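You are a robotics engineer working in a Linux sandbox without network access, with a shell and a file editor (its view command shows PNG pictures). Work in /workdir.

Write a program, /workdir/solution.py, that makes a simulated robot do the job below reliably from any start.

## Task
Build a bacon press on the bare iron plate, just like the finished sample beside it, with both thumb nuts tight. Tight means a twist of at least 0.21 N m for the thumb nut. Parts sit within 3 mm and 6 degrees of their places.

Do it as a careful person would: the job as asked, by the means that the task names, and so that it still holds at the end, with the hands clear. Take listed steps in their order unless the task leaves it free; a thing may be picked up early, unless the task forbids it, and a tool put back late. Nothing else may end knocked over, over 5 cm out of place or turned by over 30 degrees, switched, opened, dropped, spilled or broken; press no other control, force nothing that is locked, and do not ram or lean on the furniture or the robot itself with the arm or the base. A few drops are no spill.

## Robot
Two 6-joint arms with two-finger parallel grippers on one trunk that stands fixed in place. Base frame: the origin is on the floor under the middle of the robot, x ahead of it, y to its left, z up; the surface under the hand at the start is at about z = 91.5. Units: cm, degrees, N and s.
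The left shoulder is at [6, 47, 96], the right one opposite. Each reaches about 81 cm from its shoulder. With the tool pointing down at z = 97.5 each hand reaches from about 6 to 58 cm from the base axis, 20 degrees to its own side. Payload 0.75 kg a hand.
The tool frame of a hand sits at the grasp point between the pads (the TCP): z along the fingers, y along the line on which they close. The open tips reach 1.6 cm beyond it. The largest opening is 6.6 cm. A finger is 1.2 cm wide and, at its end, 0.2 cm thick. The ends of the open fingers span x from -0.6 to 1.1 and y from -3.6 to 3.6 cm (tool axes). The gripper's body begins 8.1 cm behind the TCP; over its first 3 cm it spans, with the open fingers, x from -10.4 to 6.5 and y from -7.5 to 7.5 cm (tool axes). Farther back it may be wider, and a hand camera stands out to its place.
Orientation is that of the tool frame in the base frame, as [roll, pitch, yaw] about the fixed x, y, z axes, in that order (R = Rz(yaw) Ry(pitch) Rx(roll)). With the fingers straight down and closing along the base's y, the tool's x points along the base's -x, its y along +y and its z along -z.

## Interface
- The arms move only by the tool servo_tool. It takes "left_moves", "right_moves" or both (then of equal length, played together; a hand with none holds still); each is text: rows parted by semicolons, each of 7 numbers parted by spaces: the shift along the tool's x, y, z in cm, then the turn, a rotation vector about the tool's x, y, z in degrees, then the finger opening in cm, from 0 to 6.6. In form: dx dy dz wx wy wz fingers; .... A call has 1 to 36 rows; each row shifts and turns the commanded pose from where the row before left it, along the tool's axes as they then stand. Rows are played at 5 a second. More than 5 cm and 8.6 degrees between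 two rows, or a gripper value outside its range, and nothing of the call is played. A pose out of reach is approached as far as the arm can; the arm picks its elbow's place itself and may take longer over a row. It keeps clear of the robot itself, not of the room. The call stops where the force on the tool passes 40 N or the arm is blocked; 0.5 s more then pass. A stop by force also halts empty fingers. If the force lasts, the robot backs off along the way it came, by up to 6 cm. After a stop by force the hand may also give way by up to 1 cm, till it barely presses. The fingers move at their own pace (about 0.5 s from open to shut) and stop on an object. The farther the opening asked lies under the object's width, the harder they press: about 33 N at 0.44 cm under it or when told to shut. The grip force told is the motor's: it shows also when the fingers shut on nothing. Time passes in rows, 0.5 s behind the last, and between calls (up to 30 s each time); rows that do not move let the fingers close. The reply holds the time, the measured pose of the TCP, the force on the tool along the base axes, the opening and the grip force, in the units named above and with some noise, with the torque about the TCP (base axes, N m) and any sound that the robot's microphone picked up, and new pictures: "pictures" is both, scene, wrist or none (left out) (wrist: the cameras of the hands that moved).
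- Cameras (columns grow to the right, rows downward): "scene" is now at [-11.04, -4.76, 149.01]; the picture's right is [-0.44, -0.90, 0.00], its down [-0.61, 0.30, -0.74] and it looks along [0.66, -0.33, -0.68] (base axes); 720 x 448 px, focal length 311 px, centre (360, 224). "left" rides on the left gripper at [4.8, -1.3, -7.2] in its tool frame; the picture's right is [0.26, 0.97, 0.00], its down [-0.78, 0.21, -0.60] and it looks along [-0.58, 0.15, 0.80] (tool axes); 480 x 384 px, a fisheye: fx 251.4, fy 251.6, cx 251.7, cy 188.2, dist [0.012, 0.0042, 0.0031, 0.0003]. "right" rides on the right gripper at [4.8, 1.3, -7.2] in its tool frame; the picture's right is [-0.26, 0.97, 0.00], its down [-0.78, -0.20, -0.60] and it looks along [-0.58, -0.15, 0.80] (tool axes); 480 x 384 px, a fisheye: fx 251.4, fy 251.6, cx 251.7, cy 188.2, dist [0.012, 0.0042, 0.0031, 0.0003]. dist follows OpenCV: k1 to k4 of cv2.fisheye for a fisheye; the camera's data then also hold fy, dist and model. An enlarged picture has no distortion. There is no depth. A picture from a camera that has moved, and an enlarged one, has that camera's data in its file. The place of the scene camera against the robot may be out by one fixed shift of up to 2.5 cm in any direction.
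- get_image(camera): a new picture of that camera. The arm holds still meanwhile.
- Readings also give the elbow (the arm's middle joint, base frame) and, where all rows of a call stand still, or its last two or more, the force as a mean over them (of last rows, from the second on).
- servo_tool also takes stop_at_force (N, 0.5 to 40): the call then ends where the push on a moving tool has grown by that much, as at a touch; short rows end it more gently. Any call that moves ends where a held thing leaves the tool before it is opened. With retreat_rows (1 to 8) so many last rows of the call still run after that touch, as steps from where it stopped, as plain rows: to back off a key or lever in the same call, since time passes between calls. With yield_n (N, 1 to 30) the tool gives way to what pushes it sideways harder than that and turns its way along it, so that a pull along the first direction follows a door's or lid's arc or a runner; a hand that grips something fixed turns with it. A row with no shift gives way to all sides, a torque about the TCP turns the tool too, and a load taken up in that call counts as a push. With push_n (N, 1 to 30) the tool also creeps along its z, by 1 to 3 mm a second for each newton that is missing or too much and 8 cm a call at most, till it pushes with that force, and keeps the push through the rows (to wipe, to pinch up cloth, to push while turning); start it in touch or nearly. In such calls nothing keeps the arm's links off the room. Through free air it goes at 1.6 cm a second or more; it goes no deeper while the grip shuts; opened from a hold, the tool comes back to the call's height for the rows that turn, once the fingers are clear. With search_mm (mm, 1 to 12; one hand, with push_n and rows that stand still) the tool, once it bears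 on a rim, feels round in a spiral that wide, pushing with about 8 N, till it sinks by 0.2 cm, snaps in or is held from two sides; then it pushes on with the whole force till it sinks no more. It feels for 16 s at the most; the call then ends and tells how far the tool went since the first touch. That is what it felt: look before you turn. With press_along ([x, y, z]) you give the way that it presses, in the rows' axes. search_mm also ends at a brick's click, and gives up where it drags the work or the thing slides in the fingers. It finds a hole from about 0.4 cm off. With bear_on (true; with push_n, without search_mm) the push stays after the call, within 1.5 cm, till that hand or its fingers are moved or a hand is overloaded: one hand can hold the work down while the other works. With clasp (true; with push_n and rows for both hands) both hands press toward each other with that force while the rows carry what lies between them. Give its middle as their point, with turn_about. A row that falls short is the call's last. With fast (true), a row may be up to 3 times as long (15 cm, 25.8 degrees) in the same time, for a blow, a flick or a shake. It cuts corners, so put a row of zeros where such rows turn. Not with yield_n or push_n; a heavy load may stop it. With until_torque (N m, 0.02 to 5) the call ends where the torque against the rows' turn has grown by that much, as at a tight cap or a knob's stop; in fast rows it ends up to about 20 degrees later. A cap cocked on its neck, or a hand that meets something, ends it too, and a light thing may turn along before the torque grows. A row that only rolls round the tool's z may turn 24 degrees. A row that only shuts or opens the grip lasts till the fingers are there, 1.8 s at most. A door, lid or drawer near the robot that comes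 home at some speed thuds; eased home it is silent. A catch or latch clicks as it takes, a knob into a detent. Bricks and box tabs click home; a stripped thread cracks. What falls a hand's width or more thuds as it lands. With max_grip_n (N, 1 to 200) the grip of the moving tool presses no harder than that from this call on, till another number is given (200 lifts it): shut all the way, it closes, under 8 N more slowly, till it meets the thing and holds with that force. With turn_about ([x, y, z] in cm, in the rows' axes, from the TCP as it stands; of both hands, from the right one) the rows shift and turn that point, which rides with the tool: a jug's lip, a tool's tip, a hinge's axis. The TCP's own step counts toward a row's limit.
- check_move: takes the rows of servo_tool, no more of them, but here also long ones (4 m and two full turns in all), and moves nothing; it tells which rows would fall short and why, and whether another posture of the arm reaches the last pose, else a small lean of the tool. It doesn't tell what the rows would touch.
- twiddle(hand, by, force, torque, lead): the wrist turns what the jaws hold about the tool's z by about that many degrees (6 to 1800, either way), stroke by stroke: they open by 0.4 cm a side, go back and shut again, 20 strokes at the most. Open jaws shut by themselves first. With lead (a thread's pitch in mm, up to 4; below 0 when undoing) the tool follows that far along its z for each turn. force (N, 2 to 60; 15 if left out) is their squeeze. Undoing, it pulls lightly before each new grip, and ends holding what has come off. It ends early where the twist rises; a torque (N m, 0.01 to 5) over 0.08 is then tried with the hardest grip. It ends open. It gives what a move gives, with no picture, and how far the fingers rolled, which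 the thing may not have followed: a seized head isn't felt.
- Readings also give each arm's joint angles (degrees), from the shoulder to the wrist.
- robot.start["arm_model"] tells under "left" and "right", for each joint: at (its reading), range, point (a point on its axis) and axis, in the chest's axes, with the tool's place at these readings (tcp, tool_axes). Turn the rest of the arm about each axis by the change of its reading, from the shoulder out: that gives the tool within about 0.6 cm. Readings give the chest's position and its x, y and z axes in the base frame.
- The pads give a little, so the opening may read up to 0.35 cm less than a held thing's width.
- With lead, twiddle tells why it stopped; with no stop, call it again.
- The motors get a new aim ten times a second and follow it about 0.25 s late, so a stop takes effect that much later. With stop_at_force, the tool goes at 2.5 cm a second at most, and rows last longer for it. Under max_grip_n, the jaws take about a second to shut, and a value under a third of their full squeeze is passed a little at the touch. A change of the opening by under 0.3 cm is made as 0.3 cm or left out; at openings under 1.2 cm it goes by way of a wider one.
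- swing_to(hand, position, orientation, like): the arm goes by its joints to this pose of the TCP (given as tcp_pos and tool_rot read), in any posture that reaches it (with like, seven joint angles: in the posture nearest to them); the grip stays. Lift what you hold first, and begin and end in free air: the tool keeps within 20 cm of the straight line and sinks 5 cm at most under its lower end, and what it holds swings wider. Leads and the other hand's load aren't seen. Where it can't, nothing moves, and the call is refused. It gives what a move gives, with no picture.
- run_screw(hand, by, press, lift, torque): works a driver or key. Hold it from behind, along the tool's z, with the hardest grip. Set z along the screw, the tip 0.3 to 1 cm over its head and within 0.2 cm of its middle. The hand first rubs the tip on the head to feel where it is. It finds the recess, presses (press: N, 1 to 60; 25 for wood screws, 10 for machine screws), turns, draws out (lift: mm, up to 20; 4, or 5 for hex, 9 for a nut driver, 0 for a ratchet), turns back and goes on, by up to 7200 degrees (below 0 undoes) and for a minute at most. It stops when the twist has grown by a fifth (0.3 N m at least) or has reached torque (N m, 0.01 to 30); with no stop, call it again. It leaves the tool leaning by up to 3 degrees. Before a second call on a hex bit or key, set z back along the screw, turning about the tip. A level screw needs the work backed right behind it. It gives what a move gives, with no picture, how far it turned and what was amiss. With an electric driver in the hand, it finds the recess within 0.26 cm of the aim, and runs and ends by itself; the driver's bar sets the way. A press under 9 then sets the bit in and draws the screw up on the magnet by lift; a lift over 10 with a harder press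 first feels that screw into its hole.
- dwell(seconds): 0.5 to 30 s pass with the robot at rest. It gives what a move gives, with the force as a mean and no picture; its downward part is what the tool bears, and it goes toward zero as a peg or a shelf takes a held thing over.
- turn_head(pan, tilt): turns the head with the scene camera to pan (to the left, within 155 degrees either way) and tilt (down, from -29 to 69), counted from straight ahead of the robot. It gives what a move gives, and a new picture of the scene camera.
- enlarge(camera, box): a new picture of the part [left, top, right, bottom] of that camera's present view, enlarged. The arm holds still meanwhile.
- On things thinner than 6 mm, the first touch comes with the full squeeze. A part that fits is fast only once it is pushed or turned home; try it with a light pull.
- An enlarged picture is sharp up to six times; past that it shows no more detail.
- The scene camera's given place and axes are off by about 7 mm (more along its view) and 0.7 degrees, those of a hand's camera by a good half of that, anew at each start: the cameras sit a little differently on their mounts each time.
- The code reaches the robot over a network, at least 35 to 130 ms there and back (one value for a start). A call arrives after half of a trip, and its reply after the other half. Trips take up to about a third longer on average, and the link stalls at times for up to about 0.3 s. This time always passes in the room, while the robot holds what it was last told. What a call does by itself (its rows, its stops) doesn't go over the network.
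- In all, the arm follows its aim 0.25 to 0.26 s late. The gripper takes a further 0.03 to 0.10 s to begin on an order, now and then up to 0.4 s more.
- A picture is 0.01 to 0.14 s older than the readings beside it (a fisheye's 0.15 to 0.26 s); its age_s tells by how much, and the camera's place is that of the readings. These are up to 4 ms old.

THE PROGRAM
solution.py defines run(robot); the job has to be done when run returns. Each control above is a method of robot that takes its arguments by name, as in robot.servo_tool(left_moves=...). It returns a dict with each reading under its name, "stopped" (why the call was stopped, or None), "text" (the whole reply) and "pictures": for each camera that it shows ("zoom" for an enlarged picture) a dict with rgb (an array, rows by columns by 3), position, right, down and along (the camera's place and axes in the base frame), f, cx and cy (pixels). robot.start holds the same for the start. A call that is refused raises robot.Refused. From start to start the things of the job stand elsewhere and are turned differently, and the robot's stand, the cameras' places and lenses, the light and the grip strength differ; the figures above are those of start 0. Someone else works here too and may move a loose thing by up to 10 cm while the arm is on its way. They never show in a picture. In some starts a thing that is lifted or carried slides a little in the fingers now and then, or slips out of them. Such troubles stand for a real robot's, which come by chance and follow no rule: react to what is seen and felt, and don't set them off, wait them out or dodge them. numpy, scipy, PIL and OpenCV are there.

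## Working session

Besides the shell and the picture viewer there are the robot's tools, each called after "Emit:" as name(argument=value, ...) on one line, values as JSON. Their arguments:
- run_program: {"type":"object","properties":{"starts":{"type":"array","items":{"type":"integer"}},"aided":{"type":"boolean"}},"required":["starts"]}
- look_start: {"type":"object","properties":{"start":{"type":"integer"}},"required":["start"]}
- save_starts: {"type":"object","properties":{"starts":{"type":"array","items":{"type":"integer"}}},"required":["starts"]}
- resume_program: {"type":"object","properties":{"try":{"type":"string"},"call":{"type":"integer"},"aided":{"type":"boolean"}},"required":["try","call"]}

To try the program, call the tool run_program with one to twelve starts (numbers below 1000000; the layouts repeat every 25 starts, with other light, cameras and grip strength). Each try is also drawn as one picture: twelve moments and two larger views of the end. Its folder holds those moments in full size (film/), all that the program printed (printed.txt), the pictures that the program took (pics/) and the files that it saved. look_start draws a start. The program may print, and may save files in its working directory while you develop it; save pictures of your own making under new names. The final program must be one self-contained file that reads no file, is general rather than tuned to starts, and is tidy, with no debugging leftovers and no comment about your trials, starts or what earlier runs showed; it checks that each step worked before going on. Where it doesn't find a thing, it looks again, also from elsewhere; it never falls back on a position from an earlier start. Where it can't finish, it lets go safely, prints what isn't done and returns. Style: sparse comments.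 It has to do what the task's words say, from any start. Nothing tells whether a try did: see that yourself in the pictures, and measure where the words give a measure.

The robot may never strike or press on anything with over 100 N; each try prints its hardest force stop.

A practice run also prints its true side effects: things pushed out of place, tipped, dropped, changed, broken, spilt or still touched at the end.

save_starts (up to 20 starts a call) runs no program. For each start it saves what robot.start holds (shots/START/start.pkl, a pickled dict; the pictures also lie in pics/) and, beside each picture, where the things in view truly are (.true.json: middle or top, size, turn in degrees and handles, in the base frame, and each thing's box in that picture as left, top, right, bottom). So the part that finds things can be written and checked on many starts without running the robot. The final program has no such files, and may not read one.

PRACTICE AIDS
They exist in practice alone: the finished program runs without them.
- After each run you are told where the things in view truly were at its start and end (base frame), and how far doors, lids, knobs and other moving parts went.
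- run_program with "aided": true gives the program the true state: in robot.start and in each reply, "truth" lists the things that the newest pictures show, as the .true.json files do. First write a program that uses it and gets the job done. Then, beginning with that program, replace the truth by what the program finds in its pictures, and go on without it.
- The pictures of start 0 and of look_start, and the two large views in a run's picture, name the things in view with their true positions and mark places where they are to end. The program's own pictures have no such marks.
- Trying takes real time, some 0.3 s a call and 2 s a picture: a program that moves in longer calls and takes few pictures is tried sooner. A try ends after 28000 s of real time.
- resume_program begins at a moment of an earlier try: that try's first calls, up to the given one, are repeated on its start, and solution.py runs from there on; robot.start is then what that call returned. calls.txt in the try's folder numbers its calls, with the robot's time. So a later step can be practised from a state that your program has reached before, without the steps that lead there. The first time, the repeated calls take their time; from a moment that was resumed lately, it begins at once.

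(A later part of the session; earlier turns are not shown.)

```bash
cd /workdir; wc -l src/*.py; cat dev.py ed.py; cat solution.py; cat src/a_geom.py src/b_vision.py
```

```text
   239 src/a_geom.py
   162 src/b_vision.py
    91 src/c_belief.py
   269 src/d_arm.py
   136 src/e_survey.py
   241 src/f_watch.py
   314 src/g_plan.py
   272 src/h_build.py
   271 src/i_build.py
  1995 total
import pickle,glob,sys,time
def build():
    return ''.join(open(f).read() for f in sorted(glob.glob('/workdir/src/*.py')))
for _f in sorted(glob.glob('/workdir/src/*.py')): exec(compile(open(_f).read(),_f,'exec'))
np.set_printoptions(precision=2,suppress=True,linewidth=220)
def draw(view,sightings,scale=1):
    im=cv2.resize(np.clip(view.rgb,0,255).astype(np.uint8),None,fx=scale,fy=scale,interpolation=cv2.INTER_CUBIC)
    for s in sightings:
        if hasattr(s,'points'):
            for u,w in zip(*s.points): cv2.circle(im,tuple(np.round((u+.5)*scale*8-4).astype(int)),7,(0,255,0) if w>0.25 else (255,0,0),-1,cv2.LINE_AA,3)
    return im
def sheet(ims,cols,name='/workdir/pics/m.png'):
    h=max(i.shape[0] for i in ims); w=max(i.shape[1] for i in ims)
    ims=[cv2.copyMakeBorder(i,0,h-i.shape[0],0,w-i.shape[1],0) for i in ims]
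    while len(ims)%cols: ims.append(np.zeros((h,w,3),np.uint8))
    cv2.imwrite(name,np.vstack([np.hstack(ims[i:i+cols]) for i in range(0,len(ims),cols)])[...,::-1])
def sub(f,a,b):
    f='/workdir/src/'+f; s=open(f).read(); assert s.count(a)==1,(f,a,s.count(a)); open(f,'w').write(s.replace(a,b))
def cut(f,a,b,new):
    f='/workdir/src/'+f; s=open(f).read(); i=s.index(a); j=s.index(b,i+1) if b else len(s); open(f,'w').write(s[:i]+new+s[j:])
import sys; sys.path.insert(0,'/workdir')
from drops import *
def run(robot):
    saboteur(robot,['weight']*3,1); main(robot)
"""Builds the bacon press with a self-calibrating two-arm robot. Units: cm and radians."""
from collections import namedtuple
from functools import partial
from itertools import groupby, islice, product

import cv2
import numpy as np
from scipy.optimize import linprog
from scipy.spatial.transform import Rotation

DEG = np.pi / 180
TABLE = 91.5
UP = np.array([0.0, 0.0, 1.0])
HALF_TURN = np.diag([-1.0, -1.0, 1.0, 1.0])


class Setback(Exception):
    """A step went wrong and may be tried again."""


class Hopeless(Exception):
    """The job cannot be finished."""


def cheapest(options):
    return min((option for option in options if option), key=lambda option: option[0], default=None)


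# ---------------------------------------------------------------- geometry

def rot(v):
    return cv2.Rodrigues(np.asarray(v, float))[0]


def unrot(R):
    w = np.array([R[2, 1] - R[1, 2], R[0, 2] - R[2, 0], R[1, 0] - R[0, 1]]) / 2
    s, c = np.linalg.norm(w), (np.trace(R) - 1) / 2
    if c < -0.9:
        return Rotation.from_matrix(R).as_rotvec()
    return w if s < 1e-9 else w * np.arctan2(s, c) / s


def pose(p=(0, 0, 0), R=None):
    T = np.eye(4)
    T[:3, 3] = p
    if R is not None:
        T[:3, :3] = R
    return T


def inv(T):
    return pose(-T[:3, :3].T @ T[:3, 3], T[:3, :3].T)


def step(twist):
    return pose(twist[:3], rot(twist[3:]))


def between(A, B):
    """The twist, in A's axes, that leads from pose A to pose B."""
    D = inv(A) @ B
    return np.r_[D[:3, 3], unrot(D[:3, :3])]


def apply(T, X):
    return np.asarray(X) @ T[:3, :3].T + T[:3, 3]


def flat(xy, yaw=0.0, z=TABLE):
    return pose((xy[0], xy[1], z), rot(UP * yaw))


def shifted(T, d):
    return pose(T[:3, 3] + d, T[:3, :3])


def yaw_of(T):
    return np.arctan2(T[1, 0], T[0, 0])


def heading(v):
    return np.arctan2(v[1], v[0])


def unit(a):
    return np.array([np.cos(a), np.sin(a)])


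def wrap(a, period=2 * np.pi):
    return (a + period / 2) % period - period / 2


def facing(yaw, lean=0.0, tilt=0.0):
    """Tool axes: fingers down, the hand camera looking along yaw, fingers leaning that way and tilted to its left."""
    return rot(UP * yaw) @ rot([tilt, 0, 0]) @ rot([0, -lean, 0]) @ np.diag([-1.0, 1.0, -1.0])


# ---------------------------------------------------------------- shapes

STUD_X, STUD_TOP, SLAB = 4.75, 10.9, 1.2
FINGER_TIP = 1.6


def outline(length, width, r, z, x=0.0):
    """A closed rectangle with rounded corners at height z."""
    points = [[x + sx * (length / 2 - r) + r * np.cos(a), sy * (width / 2 - r) + r * np.sin(a), z]
              for k, (sx, sy) in enumerate(((1, 1), (-1, 1), (-1, -1), (1, -1)))
              for a in np.linspace(k, k + 1, 7 if r else 1) * np.pi / 2]
    return np.array(points + points[:1])


def ring(r, z, x=0.0):
    a = np.linspace(0, 2 * np.pi, 33)
    return np.c_[x + r * np.cos(a), r * np.sin(a), np.full(len(a), z)]


class Block:
    """An upright box with rounded corners, for clearances and for what hides the view."""

    def __init__(self, length, width, r, height, x=0.0):
        self.core, self.r, self.height, self.x = np.array([length, width]) / 2 - r, r, height, x
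        self.solid = np.vstack([outline(length, width, r, z, x) for z in (0, height)])

    def distance(self, X):
        side = np.linalg.norm(np.maximum(np.abs(X[..., :2] - [self.x, 0]) - self.core, 0), axis=-1) - self.r
        above = X[..., 2] - self.height
        return np.hypot(np.maximum(side, 0), np.maximum(above, 0)) + np.minimum(np.maximum(side, above), 0)


class Shape:
    """Convex solids that give silhouettes, and closed lines that show from the side where they run anticlockwise."""

    def __init__(self, size, solids, lines=(), corner=0.0):
        self.length, self.width, self.height = size
        self.solids, self.lines = [np.vstack(s) for s in solids], list(lines)
        self.round, self.small, self.stack = self.length == self.width, self.length < 4, []
        self.blocks = [Block(self.length, self.width, self.width / 2 if self.round else corner, self.height)]
        half = np.array([self.length, self.width]) / 2
        spread = np.vstack([ring(half[0], 0)[:32:4]] if self.round else
                           [np.linspace([-half[0], y, 0], [half[0], y, 0], 11) for y in (-half[1], 0, half[1])])
        self.foot = np.vstack([spread, np.zeros(3)])


def both_ends(lines, height):
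    return lines + [line[::-1] * [1, 1, -1] + height * UP for line in lines]


def bar(width, height, edge=0.0):
    holes = [ring(0.39, height, x) for x in (-STUD_X, STUD_X)]
    if not edge:
        top = outline(13.5, width, 0, height)
        return Shape((13.5, width, height), [[outline(13.5, width, 0, 0), top]], both_ends(holes + [top], height))
    layers = []
    for a in np.linspace(0, np.pi / 2, 5):
        cut, drop = edge * (1 - np.cos(a)), edge * (1 - np.sin(a))
        layers += [outline(13.5 - 2 * cut, width - 2 * cut, edge - cut + 0.01, z) for z in (drop, height - drop)]
    return Shape((13.5, width, height), [layers], both_ends(holes, height))


def sleeve(r, height):
    layers = [ring(r - 0.05, 0), ring(r, 0.05), ring(r, height - 0.05), ring(r - 0.05, height)]
    lines = [ring(0.48, height), ring(0.35, height - 0.12), layers[-1]]
    return Shape((2 * r, 2 * r, height), [layers], both_ends(lines, height))


def thumb_nut():
    underside = [ring(r, z)[::-1] for r, z in ((0.34, 0), (0.77, 0), (1.35, 0.55))]
    return Shape((2.8, 2.8, 1.5), [[ring(1.35, 0.5), ring(1.35, 1.42), ring(1.3, 1.5)]],
                 [ring(0.34, 1.5), ring(1.3, 1.5)] + underside)


def toppled(shape, turn):
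    """The shape as it lies after a turn, in degrees, about a level axis."""
    R = rot(np.array(turn) * DEG)
    X = np.vstack(shape.solids + shape.lines) @ R.T
    low, high = X.min(0), X.max(0)
    T = pose(-np.r_[(low + high)[:2] / 2, low[2]], R)
    return Shape((high - low).round(1), [[apply(T, solid)] for solid in shape.solids],
                 [apply(T, line) for line in shape.lines])


def plate(stack=SLAB):
    """The iron plate, with parts stacked on it up to the given height."""
    slab = [outline(17, 9.5, 1.2, 0), outline(17, 9.5, 1.2, SLAB - 0.1), outline(16.8, 9.3, 1.1, SLAB)]
    studs = [[ring(0.3, stack, x), ring(0.3, STUD_TOP - 0.15, x), ring(0.2, STUD_TOP, x)]
             for x in (-STUD_X, STUD_X) if stack < STUD_TOP - 0.5]
    shape = Shape((17, 9.5, SLAB), [slab] + studs, corner=1.2)
    shape.blocks += [Block(0.6, 0.6, 0.3, STUD_TOP, x) for x in (-STUD_X, STUD_X)]
    shape.stack = [Block(13.5, width, 0, min(stack, top)) for width, top in ((5.2, 2.4), (3.6, 6.1), (2.8, 12))
                   if stack > SLAB]
    shape.blocks += shape.stack
    return shape


SHAPES = {
    'plate': plate(), 'sample': plate(11.2),
    'weight': bar(5.2, 1.2), 'shield': bar(3.6, 1.0), 'grip': bar(2.8, 2.0, 0.5),
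    'spacer': sleeve(0.95, 3.4), 'ferrule': sleeve(1.05, 1.6), 'nut': thumb_nut(),
    'tip': Shape((0.6, 0.6, 1.0), [[ring(0.3, 0), ring(0.3, 0.85), ring(0.2, 1.0)]], [ring(0.2, 1.0)]),
}
SHAPES.update({'lying ' + name: toppled(SHAPES[name], (0, -90, 0)) for name in ('spacer', 'ferrule', 'nut')})
SHAPES.update({'lying ' + name: toppled(SHAPES[name], (90, 0, 0)) for name in ('weight', 'shield', 'grip')})
SHAPES['upturned nut'] = toppled(SHAPES['nut'], (180, 0, 0))


def finger(sign, opening, z):
    """Corners of a finger's section at depth z of the tool frame: outer and inner front, inner and outer back."""
    up = FINGER_TIP - z
    front, back = 0.9 + 0.19 * up, -0.13 - 0.36 * up
    inner, outer = sign * (opening / 2 + 0.098 * up), sign * (opening / 2 + 0.1 + 0.45 * up)
    return np.array([[front, outer, z], [front, inner, z], [back, inner, z], [back, outer, z]])


def finger_solid(sign, opening):
    knuckle = [[x, sign * (opening / 2 + 3.5), -5.5] for x in (-2, 3.2)]
    return np.vstack([finger(sign, opening, FINGER_TIP), finger(sign, opening, -5.5), knuckle])


def finger_cloud(opening):
    """Points on both fingers, so close together on the outer faces that no stud fits between them."""
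    sections = [finger(sign, opening, z) for sign in (-1, 1) for z in np.linspace(FINGER_TIP, -7, 9)]
    return np.vstack(sections + [np.linspace(X[0], X[3], int(X[0, 0] - X[3, 0]) + 2)[1:-1] for X in sections])


def finger_edges(opening):
    lines = [np.vstack([finger(s, opening, -3)[0], finger(s, opening, FINGER_TIP)[:3], finger(s, opening, -3)[2]])
             for s in (-1, 1)]
    return Shape((opening, 1, 0), [], lines)


def lattice(low, high, gap):
    axes = [np.linspace(a, b, int(np.ceil((b - a) / gap)) + 1) for a, b in zip(low, high)]
    return np.stack(np.meshgrid(*axes, indexing='ij'), -1).reshape(-1, len(axes))


GRIPPER_BODY = np.vstack([lattice((-10.4, -7.5, -8.1), (6.5, 7.5, -8.1), 1.3),
                          lattice((-10.4, -7.5, -11), (6.5, 7.5, -11), 2.5),
                          lattice((4.0, -2, -6.8), (5.8, 2, -6.8), 1.3),
                          lattice((-5, -4, -21), (5, 4, -14), 4)])


# ---------------------------------------------------------------- pictures

def camera_pose(picture):
    axes = Rotation.from_matrix(np.c_[picture['right'], picture['down'], picture['along']])
    return pose(picture['position'], axes.as_matrix())


class View:
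    """A picture, with its lens and the edges in it."""

    def __init__(self, picture):
        self.rgb = picture['rgb']
        self.f, self.centre = picture['f'], np.array([picture['cx'], picture['cy']]) - 0.5
        self.dist = picture.get('dist')
        self.size = np.array(self.rgb.shape[1::-1])
        self.tone = cv2.GaussianBlur(16 * np.sqrt(self.rgb.astype(np.float32) + 8), (0, 0), 0.7)
        self.maps = {}

    def pixels(self, X):
        if self.dist is None:
            return self.centre + self.f * X[..., :2] / np.maximum(X[..., 2:], 0.3)
        r = np.linalg.norm(X[..., :2], axis=-1, keepdims=True) + 1e-9
        a = np.arctan2(r, X[..., 2:])
        return self.centre + self.f * X[..., :2] / r * a * np.polyval(np.r_[self.dist[::-1], 1], a * a)

    def rays(self, U):
        return np.c_[(np.atleast_2d(U) - self.centre) / self.f, np.ones(len(np.atleast_2d(U)))]

    def inside(self, U, margin=3):
        return np.all((U > margin) & (U < self.size - 1 - margin), axis=-1)

    def sample(self, image, U):
        U = U.astype(np.float32)
        return cv2.remap(image, U[..., 0], U[..., 1], cv2.INTER_LINEAR, borderMode=cv2.BORDER_REPLICATE)

    def edge_maps(self, spread):
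        """Edge strength in 8 directions, widened to the given number of pixels."""
        if spread not in self.maps:
            gx, gy = (cv2.Sobel(self.tone, -1, *d, scale=1 / 8) for d in ((1, 0), (0, 1)))
            g = np.sqrt((gx ** 2 + gy ** 2).mean(2))
            sharp = np.maximum(g - 0.7 * cv2.GaussianBlur(g, (0, 0), 3), 0)
            angle = np.arctan2(2 * (gx * gy).sum(2), (gx ** 2 - gy ** 2).sum(2)) / 2
            maps = [sharp / (sharp + 1.5) * np.cos(angle - k * np.pi / 8) ** 8 for k in range(8)]
            maps = [cv2.dilate(m.astype(np.float32), np.ones((spread, spread))) for m in maps]
            self.maps[spread] = np.array([cv2.GaussianBlur(m, (0, 0), 0.3 * spread + 0.3) for m in maps])
        return self.maps[spread]

    def cover(self, solids, grow=3):
        """Mask of what convex solids (in camera axes) hide."""
        mask = np.zeros(self.rgb.shape[:2], np.uint8)
        for X in solids:
            X = X[X[:, 2] > 0.3]
            if len(X) > 2:
                hull = cv2.convexHull(np.clip(self.pixels(X), -2e4, 2e4).astype(np.int32))
                cv2.fillConvexPoly(mask, hull, 1)
        return cv2.dilate(mask, np.ones((2 * grow + 1,) * 2)) > 0


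def silhouette(solid, T):
    X = apply(T, solid)
    d = X.mean(0) / np.linalg.norm(X.mean(0))
    a = np.cross(d, [0, 1, 0])
    plane = np.c_[X @ a, X @ np.cross(d, a)] / np.maximum(X @ d, 0.1)[:, None]
    order = cv2.convexHull((plane * 1000).astype(np.float32), returnPoints=False).ravel()
    return solid[np.r_[order, order[0]]]


def contour(view, shape, T, hidden=None, count=240):
    """Points on the edges that the view should show, with their pixels, normals and motion per twist."""
    lines, eye = [silhouette(s, T) for s in shape.solids], inv(T)[:3, 3]
    lines += [c for c in shape.lines if not shape.solids or np.cross(c[:-1], c[1:]).sum(0) @ (eye - c[0]) > 0]
    A, B = np.vstack([c[:-1] for c in lines]), np.vstack([c[1:] for c in lines])
    ends = [np.clip(view.pixels(apply(T, X)), -view.size, 2 * view.size) for X in (A, B)]
    run = np.r_[0, np.cumsum(np.linalg.norm(ends[1] - ends[0], axis=1) + 1e-9)]
    gap = max(2.0, run[-1] / count)
    at = np.arange(gap / 2, run[-1], gap)
    i = np.searchsorted(run, at) - 1
    along = B[i] - A[i]
    X = A[i] + along * ((at - run[i]) / (run[i + 1] - run[i]))[:, None]
    U = view.pixels(apply(T, X))
    t = view.pixels(apply(T, X + 0.01 * along)) - U
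    N = np.c_[t[:, 1], -t[:, 0]] / (np.linalg.norm(t, axis=1, keepdims=True) + 1e-12)
    ok = view.inside(U) & (apply(T, X)[:, 2] > 1)
    if hidden is not None:
        ok[ok] = ~hidden(apply(T, X[ok]), tuple(U[ok, ::-1].T.astype(int)))
    X, U, N = X[ok], U[ok], N[ok]
    J = np.stack([view.pixels(apply(T @ step(e), X)) - U for e in 1e-4 * np.eye(6)], -1) / 1e-4
    return U, N, J, ok.mean() if len(ok) else 0.0


def root(cov):
    value, vector = np.linalg.eigh(cov)
    return vector * np.sqrt(np.maximum(value, 0))


def rough_match(view, U, N, J, L):
    """Grid search along the three most uncertain ways in which the contour can move."""
    _, size, ways = np.linalg.svd(np.einsum('ni,nij->nj', N, J) @ L / np.sqrt(len(U) / 2), full_matrices=False)
    size, ways = size[:3], ways[:3]
    if size[0] < 1.2:
        return np.zeros(6), 2.0
    spread = 3
    while np.prod(2 * np.ceil(3 * size / spread) + 1) > 15000:
        spread += 2
    axes = [np.arange(-int(3 * s / spread + 0.5), int(3 * s / spread + 0.5) + 1) * spread / max(s, 1e-6) for s in size]
    Z = np.stack(np.meshgrid(*axes), -1).reshape(-1, 3)
    Z = Z[(Z ** 2).sum(1) < 11]
    some = slice(None, None, max(1, len(U) // 110))
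    V = U[some] + np.einsum('nij,kj->kni', J[some] @ L @ ways.T, Z)
    V = np.clip(V + 0.5, 0, view.size - 1).astype(int)
    bins = np.round(np.arctan2(N[some, 1], N[some, 0]) / (np.pi / 8)).astype(int) % 8
    score = view.edge_maps(spread)[bins, V[..., 1], V[..., 0]].mean(1) - 0.004 * (Z ** 2).sum(1)
    return L @ ways.T @ Z[score.argmax()], float(spread)


def edge_peaks(view, U, N, reach):
    """Offsets and strengths of the edges that cross each normal."""
    offsets = np.arange(-reach - 1, reach + 1.1, 0.5)
    line = U[:, None] + offsets[:, None] * N[:, None]
    side = np.c_[-N[:, 1], N[:, 0]][:, None]
    left, middle, right = (view.sample(view.tone, line + k * side) for k in (-1.0, 0.0, 1.0))
    tone = (left + middle + right) / 3
    g = np.sqrt(((tone[:, 2:] - tone[:, :-2]) ** 2).mean(2))
    across = np.sqrt(((right - left)[:, 2:-2] ** 2).mean(2)) / 2
    a, b, c = g[:, :-2], g[:, 1:-1], g[:, 2:]
    peak = (b > a) & (b >= c) & (across < 0.6 * b + 0.3)
    place = offsets[2:-2] + 0.25 * (a - c) / np.minimum(a - 2 * b + c, -1e-6)
    b = np.maximum(b - 0.8, 0)
    return np.where(peak, place, 0), np.where(peak, b / (b + 3), 0)


class Sighting:
    """A shape fitted to a view: its pose T there, and the evidence as a quadratic (H, g) about T."""

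    def __init__(self, view, shape, T0, cov, hidden=None):
        self.T, self.score, self.seen = T0, 0.0, 0.0
        self.H, self.g = np.zeros((6, 6)), np.zeros(6)
        L = root(cov)
        U, N, J, _ = contour(view, shape, T0, hidden)
        if len(U) < 20:
            return
        twist, width = rough_match(view, U, N, J, L)
        for width in (1.5 * width, max(0.6 * width, 1.5), 1.0):
            T = T0 @ step(twist)
            U, N, J, self.seen = contour(view, shape, T, hidden)
            if len(U) < 20:
                return
            place, strength = edge_peaks(view, U, N, np.ceil(2.5 * width))
            A, move, n = np.einsum('ni,nij->nj', N, J), np.zeros(6), np.arange(len(U))
            for w in width * np.array([1.0, 0.85, 0.7, 0.6]):
                fit = strength * np.exp(-0.5 * ((place - (A @ move)[:, None]) / w) ** 2)
                best = fit.argmax(1)
                weight = fit[n, best] * min(1.0, 60 / len(U)) / (0.7 * w) ** 2
                H, g = A.T @ (A * weight[:, None]), A.T @ (weight * place[n, best])
                z = np.linalg.solve(np.eye(6) + L.T @ H @ L, L.T @ (g + H @ twist))
                move = L @ z - twist
            twist = twist + move
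        self.T, self.H, self.g = T0 @ step(twist), H, g - H @ move
        self.score = float((strength * np.exp(-0.5 * (place - (A @ move)[:, None]) ** 2)).max(1).mean())
        self.points = U + N * (A @ move)[:, None], fit[n, best]
```

```bash
cd /workdir; cat src/c_belief.py src/d_arm.py
```

```text
# ---------------------------------------------------------------- estimates

def nudged(value, twist):
    return value @ step(twist) if value.ndim == 2 else value + twist


class Belief:
    """Poses and joint offsets, six numbers each, with their common covariance (a Kalman filter)."""

    def __init__(self):
        self.value, self.slot, self.P = {}, {}, np.zeros((0, 0))

    def reset(self, key, value, sigma):
        if key not in self.slot:
            self.slot[key] = len(self.P) + np.arange(6)
            self.P = np.pad(self.P, (0, 6))
        self.P[self.slot[key]] = self.P[:, self.slot[key]] = 0
        self.value[key] = value
        self.loosen(key, sigma)

    def loosen(self, key, sigma):
        self.P[self.slot[key], self.slot[key]] += np.square(sigma)

    def predict(self, model):
        T, J = model(self.value), np.zeros((6, len(self.P)))
        for key, slot in self.slot.items():
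            for i, e in zip(slot, 1e-5 * np.eye(6)):
                J[:, i] = between(T, model({**self.value, key: nudged(self.value[key], e)})) / 1e-5
        return T, J

    def update(self, model, sighting, floor):
        """Takes in a sighting of model(values), trusting it no further than the covariance floor."""
        soften = np.linalg.inv(np.eye(6) + sighting.H @ floor)
        H, g = soften @ sighting.H, soften @ sighting.g
        before, change = self.value, np.zeros(len(self.P))
        for _ in range(2):
            T, J = self.predict(model)
            gain = self.P @ J.T @ np.linalg.inv(np.eye(6) + H @ J @ self.P @ J.T)
            change = gain @ (g - H @ (between(sighting.T, T) - J @ change))
            self.value = {key: nudged(before[key], change[slot]) for key, slot in self.slot.items()}
        self.P = self.P - gain @ H @ J @ self.P
        self.P = (self.P + self.P.T) / 2


def on_top(spread, turn):
    """Doubt about a thing that stands on a level surface."""
    return np.array([spread, spread, 0, 0, 0, turn * DEG])


def propped(W):
    """Whether a loose part at W lies or leans on something else than the table."""
    return W[2, 3] > TABLE + 0.25


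class Thing:
    """Something whose pose is kept in the belief, relative to what carries it (a hand, the plate or nothing)."""

    def __init__(self, belief, name):
        self.belief, self.name, self.kind = belief, name, name
        self.known, self.doubtful, self.carrier = False, False, None

    @property
    def shape(self):
        return SHAPES[self.kind]

    @property
    def kinds(self):
        """The ways in which it may be lying."""
        return [kind for kind in SHAPES if kind.endswith(self.name)] if self.doubtful else [self.kind]

    def put(self, T, sigma, carrier=None):
        self.known, self.carrier = True, carrier
        self.belief.reset(self, T, sigma * np.r_[np.ones(5), not self.shape.round])

    def locate(self, values=None):
        values = values or self.belief.value
        return self.carrier.locate(values) @ values[self] if self.carrier else values[self]

    @property
    def xy(self):
        return self.locate()[:2, 3]

    @property
    def top(self):
        return self.locate()[2, 3] - TABLE + self.shape.height

    def distance(self, X):
        X = apply(inv(self.locate()), X)
        return np.min([block.distance(X) for block in self.shape.blocks], axis=0)


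# ---------------------------------------------------------------- arms

JOINTS = [0, 1, 3, 4, 5, 6]
STICKING = np.array([[-0.12, 0, -0.3, -0.12, -0.35, -0.15], [0.12, 0.15, 0.65, 0.12, 0.15, 0.15]]) * DEG
SAG = 0.048 * DEG  # what the shoulder needs on top of that to lift the arm, for each cm of reach
SPARED = np.array([0, 0.6, 0, 0.3, 0, 0]) * DEG  # smaller moves of these joints are left to the others
LADEN = np.array([[0, 0, -0.6, 0, 0, 0], [0, -0.15, -0.7, 0, 0, 0]]) * DEG  # more lead for carrying the weight
# Elbow angles, without and with the weight: near full stretch the joints' friction reads as a large force.
STRAIGHTEST, AT_EASE, STRAINED, STRAINED_IN_HASTE = np.array([[38, 43], [51, 67], [34, 56], [44, 78]]) * DEG
LEVERAGE = 95.0  # the tool's reach plus twice the elbow's: beyond this the shoulder is too weak to raise the weight


def about_y(a):
    return np.array([[np.cos(a), 0, np.sin(a)], [0, 1, 0], [-np.sin(a), 0, np.cos(a)]])


def about_z(a):
    return np.array([[np.cos(a), -np.sin(a), 0], [np.sin(a), np.cos(a), 0], [0, 0, 1]])


class Arm:
    """One arm. q is what the motors read, order is what they were told, locate() is where the tool truly is."""

    def __init__(self, robot, side, belief):
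        self.robot, self.side, self.belief = robot, side, belief
        start, model = robot.start, robot.start['arm_model'][side]
        points, angles = np.array(model['point']), np.array(model['at']) * DEG
        self.shoulder = points[1] + start['chest position']
        upper = about_z(-heading(points[5] - points[1])) @ (points[3] - points[1])
        self.bend = np.arctan2(upper[0], upper[2]) - angles[1]
        self.upper, self.fore, self.hand = np.linalg.norm([upper, points[5] - points[3], model['tcp'] - points[5]], axis=1)
        self.ends = (np.array(model['range'])[JOINTS] + [1.5, -1.5]) * DEG
        self.limits = self.ends + np.array([3.5, -3.5]) * DEG
        self.limits[2:5] = [STRAIGHTEST[0], self.limits[2, 1]], [-80 * DEG, 80 * DEG], [20 * DEG, self.limits[4, 1]]
        self.read(start)
        self.order, self.opening = self.q.copy(), min(self.width, 6.6)
        self.learnt = np.zeros((2, 6))
        self.held = self.origin = None
        self.home = pose(self.shoulder + [24, 0, 23], facing(0))

        self.lens = View(start['pictures'][side])
        self.mount, self.offsets, self.base = ((side, name) for name in ('mount', 'offsets', 'base'))
        self.told_mount = inv(self.forward(self.q)) @ camera_pose(start['pictures'][side])
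        belief.reset(self.mount, self.told_mount, [0.4] * 3 + [0.3 * DEG] * 3)
        belief.reset(self.base, pose(), [0.2, 0.2, 0.3] + [0.05 * DEG] * 3)
        self.forget()

    def forget(self):
        """Gives up what was learnt about the errors of the joints."""
        self.belief.reset(self.offsets, np.zeros(6), np.array([1, 1, 1, 2.5, 2.5, 3]) * DEG)
        self.calibrated, self.misses = False, 0

    def forward(self, q):
        turn, fore = about_z(q[0]), about_y(q[1] + q[2])
        wrist = self.shoulder + turn @ (self.upper * about_y(q[1] + self.bend)[:, 2] + self.fore * fore[:, 2])
        R = turn @ fore @ about_z(q[3]) @ about_y(q[4]) @ about_z(q[5])
        return pose(wrist + self.hand * R[:, 2], R)

    def backward(self, T):
        w = T[:3, 3] - self.hand * T[:3, 2] - self.shoulder
        d, pitch = np.linalg.norm(w), np.arctan2(np.hypot(w[0], w[1]), w[2])
        above, below = (np.arccos(np.clip((a * a + d * d - b * b) / (2 * a * d), -1, 1))
                        for a, b in ((self.upper, self.fore), (self.fore, self.upper)))
        R = (about_z(heading(w)) @ about_y(pitch + below)).T @ T[:3, :3]
        return np.array([heading(w), pitch - above - self.bend, above + below + self.bend,
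                         heading(R[:, 2]), np.arccos(np.clip(R[2, 2], -1, 1)), np.arctan2(R[2, 1], -R[2, 0])])

    def locate(self, values=None, q=None):
        values = values or self.belief.value
        return values[self.base] @ self.forward((self.q if q is None else q) + values[self.offsets])

    def camera(self, values=None):
        return self.locate(values) @ (values or self.belief.value)[self.mount]

    def joints_for(self, T):
        return wrap(self.backward(inv(self.belief.value[self.base]) @ T) - self.belief.value[self.offsets])

    def reaches(self, T, spare=0.0, laden=False):
        q, spare = self.joints_for(T), spare * DEG * np.array([0, 0, 1, 1, 1, 2])
        within = np.all((q > self.limits[:, 0] + spare) & (q < self.limits[:, 1] - spare))
        return bool(within) and not (laden and q[2] < STRAIGHTEST[1])

    def radius(self, xy):
        return np.linalg.norm(np.asarray(xy)[..., :2] - self.shoulder[:2], axis=-1)

    def outward(self, xy):
        return heading(np.asarray(xy)[:2] - self.shoulder[:2])

    @property
    def laden(self):
        return bool(self.held) and self.held.name == 'weight'

    @property
    def holds(self):
        return bool(self.held) and self.width > self.held.shape.width - 0.5

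    def leverage(self, T):
        q = self.joints_for(T)
        return (T[:2, 3] - self.shoulder[:2]) @ unit(q[0]) + 2 * self.upper * np.sin(q[1] + self.bend)

    def raised(self, T, level, laden=False):
        """The pose lifted to a level over the table, and drawn in or straightened so that elbow and wrist are at ease."""
        rise, load = max(0.0, TABLE + level - T[2, 3]), int(laden or self.laden)
        elbow = np.clip(self.joints_for(T)[2] + 1.5 * DEG * rise, STRAIGHTEST[load], AT_EASE[load])
        inward = -np.r_[unit(self.outward(T[:3, 3] - self.hand * T[:3, 2])), 0]
        T = shifted(T, UP * rise)
        for _ in range(300):
            q = self.joints_for(T)
            if q[4] > self.limits[4, 1]:
                T = pose(T[:3, 3], rot(np.cross(UP, inward) * DEG) @ T[:3, :3])
            elif q[2] < elbow - 1e-6 and self.radius(T[:3, 3]) > 20:
                T = shifted(T, 0.25 * inward)
            else:
                break
        return T

    def read(self, reply):
        R = Rotation.from_euler('xyz', reply[self.side + '_tool_rot'], degrees=True).as_matrix()
        self.q = self.backward(pose(reply[self.side + '_tcp_pos'], R))
        self.width = reply[self.side + '_gripper_width']
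        self.twist = -float(np.dot(reply[self.side + '_ft_torque'], R[:, 2]))

    def picture(self, box=None):
        if box is None:
            picture = self.robot.get_image(camera=self.side)['pictures'][self.side]
        else:
            picture = self.robot.enlarge(camera=self.side, box=[int(v) for v in box])['pictures']['zoom']
        self.q = self.backward(camera_pose(picture) @ inv(self.told_mount))
        return picture

    def rows_between(self, a, b):
        twist = between(self.forward(a), self.forward(b))
        rolls_only = np.allclose(a[:5], b[:5])
        if np.linalg.norm(twist[:3]) < 4.95 and np.linalg.norm(twist[3:]) < (23.9 if rolls_only else 8.5) * DEG:
            return [np.r_[twist[:3], twist[3:] / DEG, self.opening]]
        return self.rows_between(a, (a + b) / 2) + self.rows_between((a + b) / 2, b)

    def play(self, orders, **options):
        """Sends joint orders as rows. Returns why the arm stopped early, if it did."""
        orders, before = [np.clip(order, *self.ends.T) for order in orders], self.q
        rows = [row for a, b in zip([self.order] + orders, orders) for row in self.rows_between(a, b)]
        for i in range(0, len(rows), 36):
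            text = ';'.join(' '.join('%.4f' % v for v in row) for row in rows[i:i + 36])
            reply = self.robot.servo_tool(**{self.side + '_moves': text}, **options)
            self.read(reply)
            stopped = reply['stopped'] or 'out of reach' in reply['text'] and 'out of reach'
            if stopped:
                break
        stopped = stopped or np.abs(self.q - orders[-1]).max() > 9 * DEG and 'far from its aim'
        self.order = self.q if stopped else orders[-1]
        posture = np.abs(self.q - before)[:5].max()
        self.belief.loosen(self.offsets, np.full(6, 0.1 * DEG) * np.sqrt(posture))
        return stopped

    def band(self, q):
        """How far ahead each joint must be ordered to move down (first row) or up (second row)."""
        band = STICKING + self.learnt + LADEN * self.laden
        band[0, 1] -= SAG * (1.3 if self.laden else 1) * self.radius(self.forward(q)[:3, 3])
        return band

    def in_turns(self, path, least):
        """Where the elbow is straighter than least, it takes turns with the shoulder instead of working against it.

        The joint that waits is first eased the same way as the other, so that their frictions cancel in the reading."""
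        def strained(ends):
            return np.prod((ends[1] - ends[0])[1:3]) < 0 and min(ends[0][2], ends[1][2]) < least

        for hard, run in groupby(zip([self.q] + path, path), strained):
            run = list(run)
            if not hard:
                yield from (q for _, q in run)
                continue
            a, b = run[0][0], run[-1][1]
            middle = (a + b) / 2
            R, wrist = self.forward(middle)[:3, :3], pose((0, 0, -self.hand))
            middle[1:3] = np.minimum(a, b)[1:3] - 1.5 * DEG
            corner = self.backward(pose((self.forward(middle) @ wrist)[:3, 3], R) @ inv(wrist))
            for start, end in ((a, corner), (corner, b)):
                start = np.where(np.arange(6) == 1 + np.abs(end - start)[1:3].argmin(), end, start)
                yield from (start + (end - start) * np.sin(t) ** 2 for t in np.linspace(0, np.pi / 2, len(run) + 3)[1:])
                yield end

    def follow(self, path, learn=True, press=False, quick=False):
        """Goes through joint positions, ordering each joint as far ahead as its friction needs."""
        lead, way, run = self.order - self.q, np.zeros(6, int), np.zeros(6)
        orders, last = [], self.q
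        for q in self.in_turns(path, (STRAINED_IN_HASTE if quick else STRAINED)[int(self.laden)]):
            moves = np.abs(q - last) > 0.03 * DEG
            turn = np.where(moves, np.sign(q - last), way).astype(int)
            run = np.where(turn == way, run, 0) + np.where(moves, np.abs(q - last), 0)
            way, last = turn, np.where(moves, q, last)
            lead = np.where(way == 0, lead, self.band(q)[(way + 1) // 2, range(6)])
            if press:
                lead[1] = max(lead[1], self.band(q)[:, 1].mean())
            orders.append(q + lead)
        stopped = self.play(orders + orders[-1:])
        if stopped:
            raise Setback('the %s arm stopped (%s)' % (self.side, stopped))
        if learn:
            miss = np.clip(path[-1] - self.q, -1.5 * DEG, 1.5 * DEG) * (way != 0)
            self.learnt += 0.5 * miss * np.where(np.array([way < 0, way > 0]), 1, 0.7 * (run > 1.5 * DEG))
            middle, spread = self.learnt.mean(0), np.diff(self.learnt, axis=0) / 2
            self.learnt = middle + np.array([[-1], [1]]) * np.clip(spread, *np.outer([-0.1, 0.3], [1, 3, 2, 1, 1, 1]) * DEG)

    def pace(self, a, b, stride):
        """Joint positions on the way from a to b, about a stride of the tool apart."""
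        poses = [self.forward(a + (b - a) * t) for t in np.linspace(0, 1, 7)]
        steps = np.array([between(A, B) for A, B in zip(poses, poses[1:])])
        count = 6 * max(np.linalg.norm(steps[:, :3], axis=1).max() / stride,
                        np.linalg.norm(steps[:, 3:], axis=1).max() / (7.5 * DEG))
        return list(np.linspace(a, b, int(np.ceil(count - 0.02)) + 1)[1:])

    def slide(self, T, stride=1.5, **options):
        """Moves the tool in a straight line."""
        A = self.locate()
        twist = between(A, T)
        count = int(max(1, np.ceil(np.linalg.norm(twist[:3]) / stride), np.ceil(np.linalg.norm(twist[3:]) / (6 * DEG))))
        poses = [A @ step(twist * t) for t in np.linspace(0, 1, count + 1)[1:]]
        if not self.reaches(T, -3):
            raise Setback('a move is out of the %s arm\'s reach' % self.side)
        self.follow([self.joints_for(P) for P in poses], **options)

    def lift(self, rise, stride=1.5):
        """Goes straight up, or up and inward where the arm is too short for that."""
        T = shifted(self.locate(), rise * UP)
        if self.reaches(T, -3, self.laden):
            self.slide(T, stride)
        else:
            self.follow(self.pace(self.q, self.joints_for(self.raised(self.locate(), T[2, 3] - TABLE)), stride), quick=True)

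    def inch(self, T, point):
        """A short, exact move. Returns by how much the given point of the tool misses its place."""
        q = self.joints_for(T)
        spared = np.abs(q - self.q) < SPARED
        at = pose(point)
        J = np.stack([between(T @ at, self.locate(q=q + e) @ at) for e in 1e-4 * np.eye(6)], 1) / 1e-4
        J = J / np.array([0.02, 0.02, 0.04, 0.5 * DEG, 0.5 * DEG, 0.15 * DEG])[:, None]
        q[~spared] += np.linalg.lstsq(J[:, ~spared], J[:, spared] @ (q - self.q)[spared], rcond=None)[0]
        q[spared] = self.q[spared]
        self.follow(self.pace(self.q, q, 0.4) or [q])
        return apply(self.locate(), point) - apply(T, point)

    def settle(self, T, point, across, along=0.25):
        """Inches up to T. Returns how far too high the point stays, as when the hand stands on something."""
        learnt = self.learnt.copy()
        for _ in range(4):
            miss = self.inch(T, point)
            if np.hypot(*miss[:2]) < across and abs(miss[2]) < along:
                break
        if miss[2] > along:
            self.learnt = learnt
            self.relax()
        return miss[2]

    def roll(self, angle, stride, **options):
        """Turns the last joint alone. Returns why it stopped early, if it did."""
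        count = int(np.ceil(abs(angle - self.order[5]) / stride))
        return self.play([np.r_[self.order[:5], a] for a in np.linspace(self.order[5], angle, count + 1)[1:]], **options)

    def relax(self):
        """Takes the strain off the joints, so that the arm stays put when it lets go."""
        order = self.q + self.band(self.q).mean(0)
        self.play([order, order])

    def grip(self, opening):
        self.opening = opening
        self.play([self.order])
```

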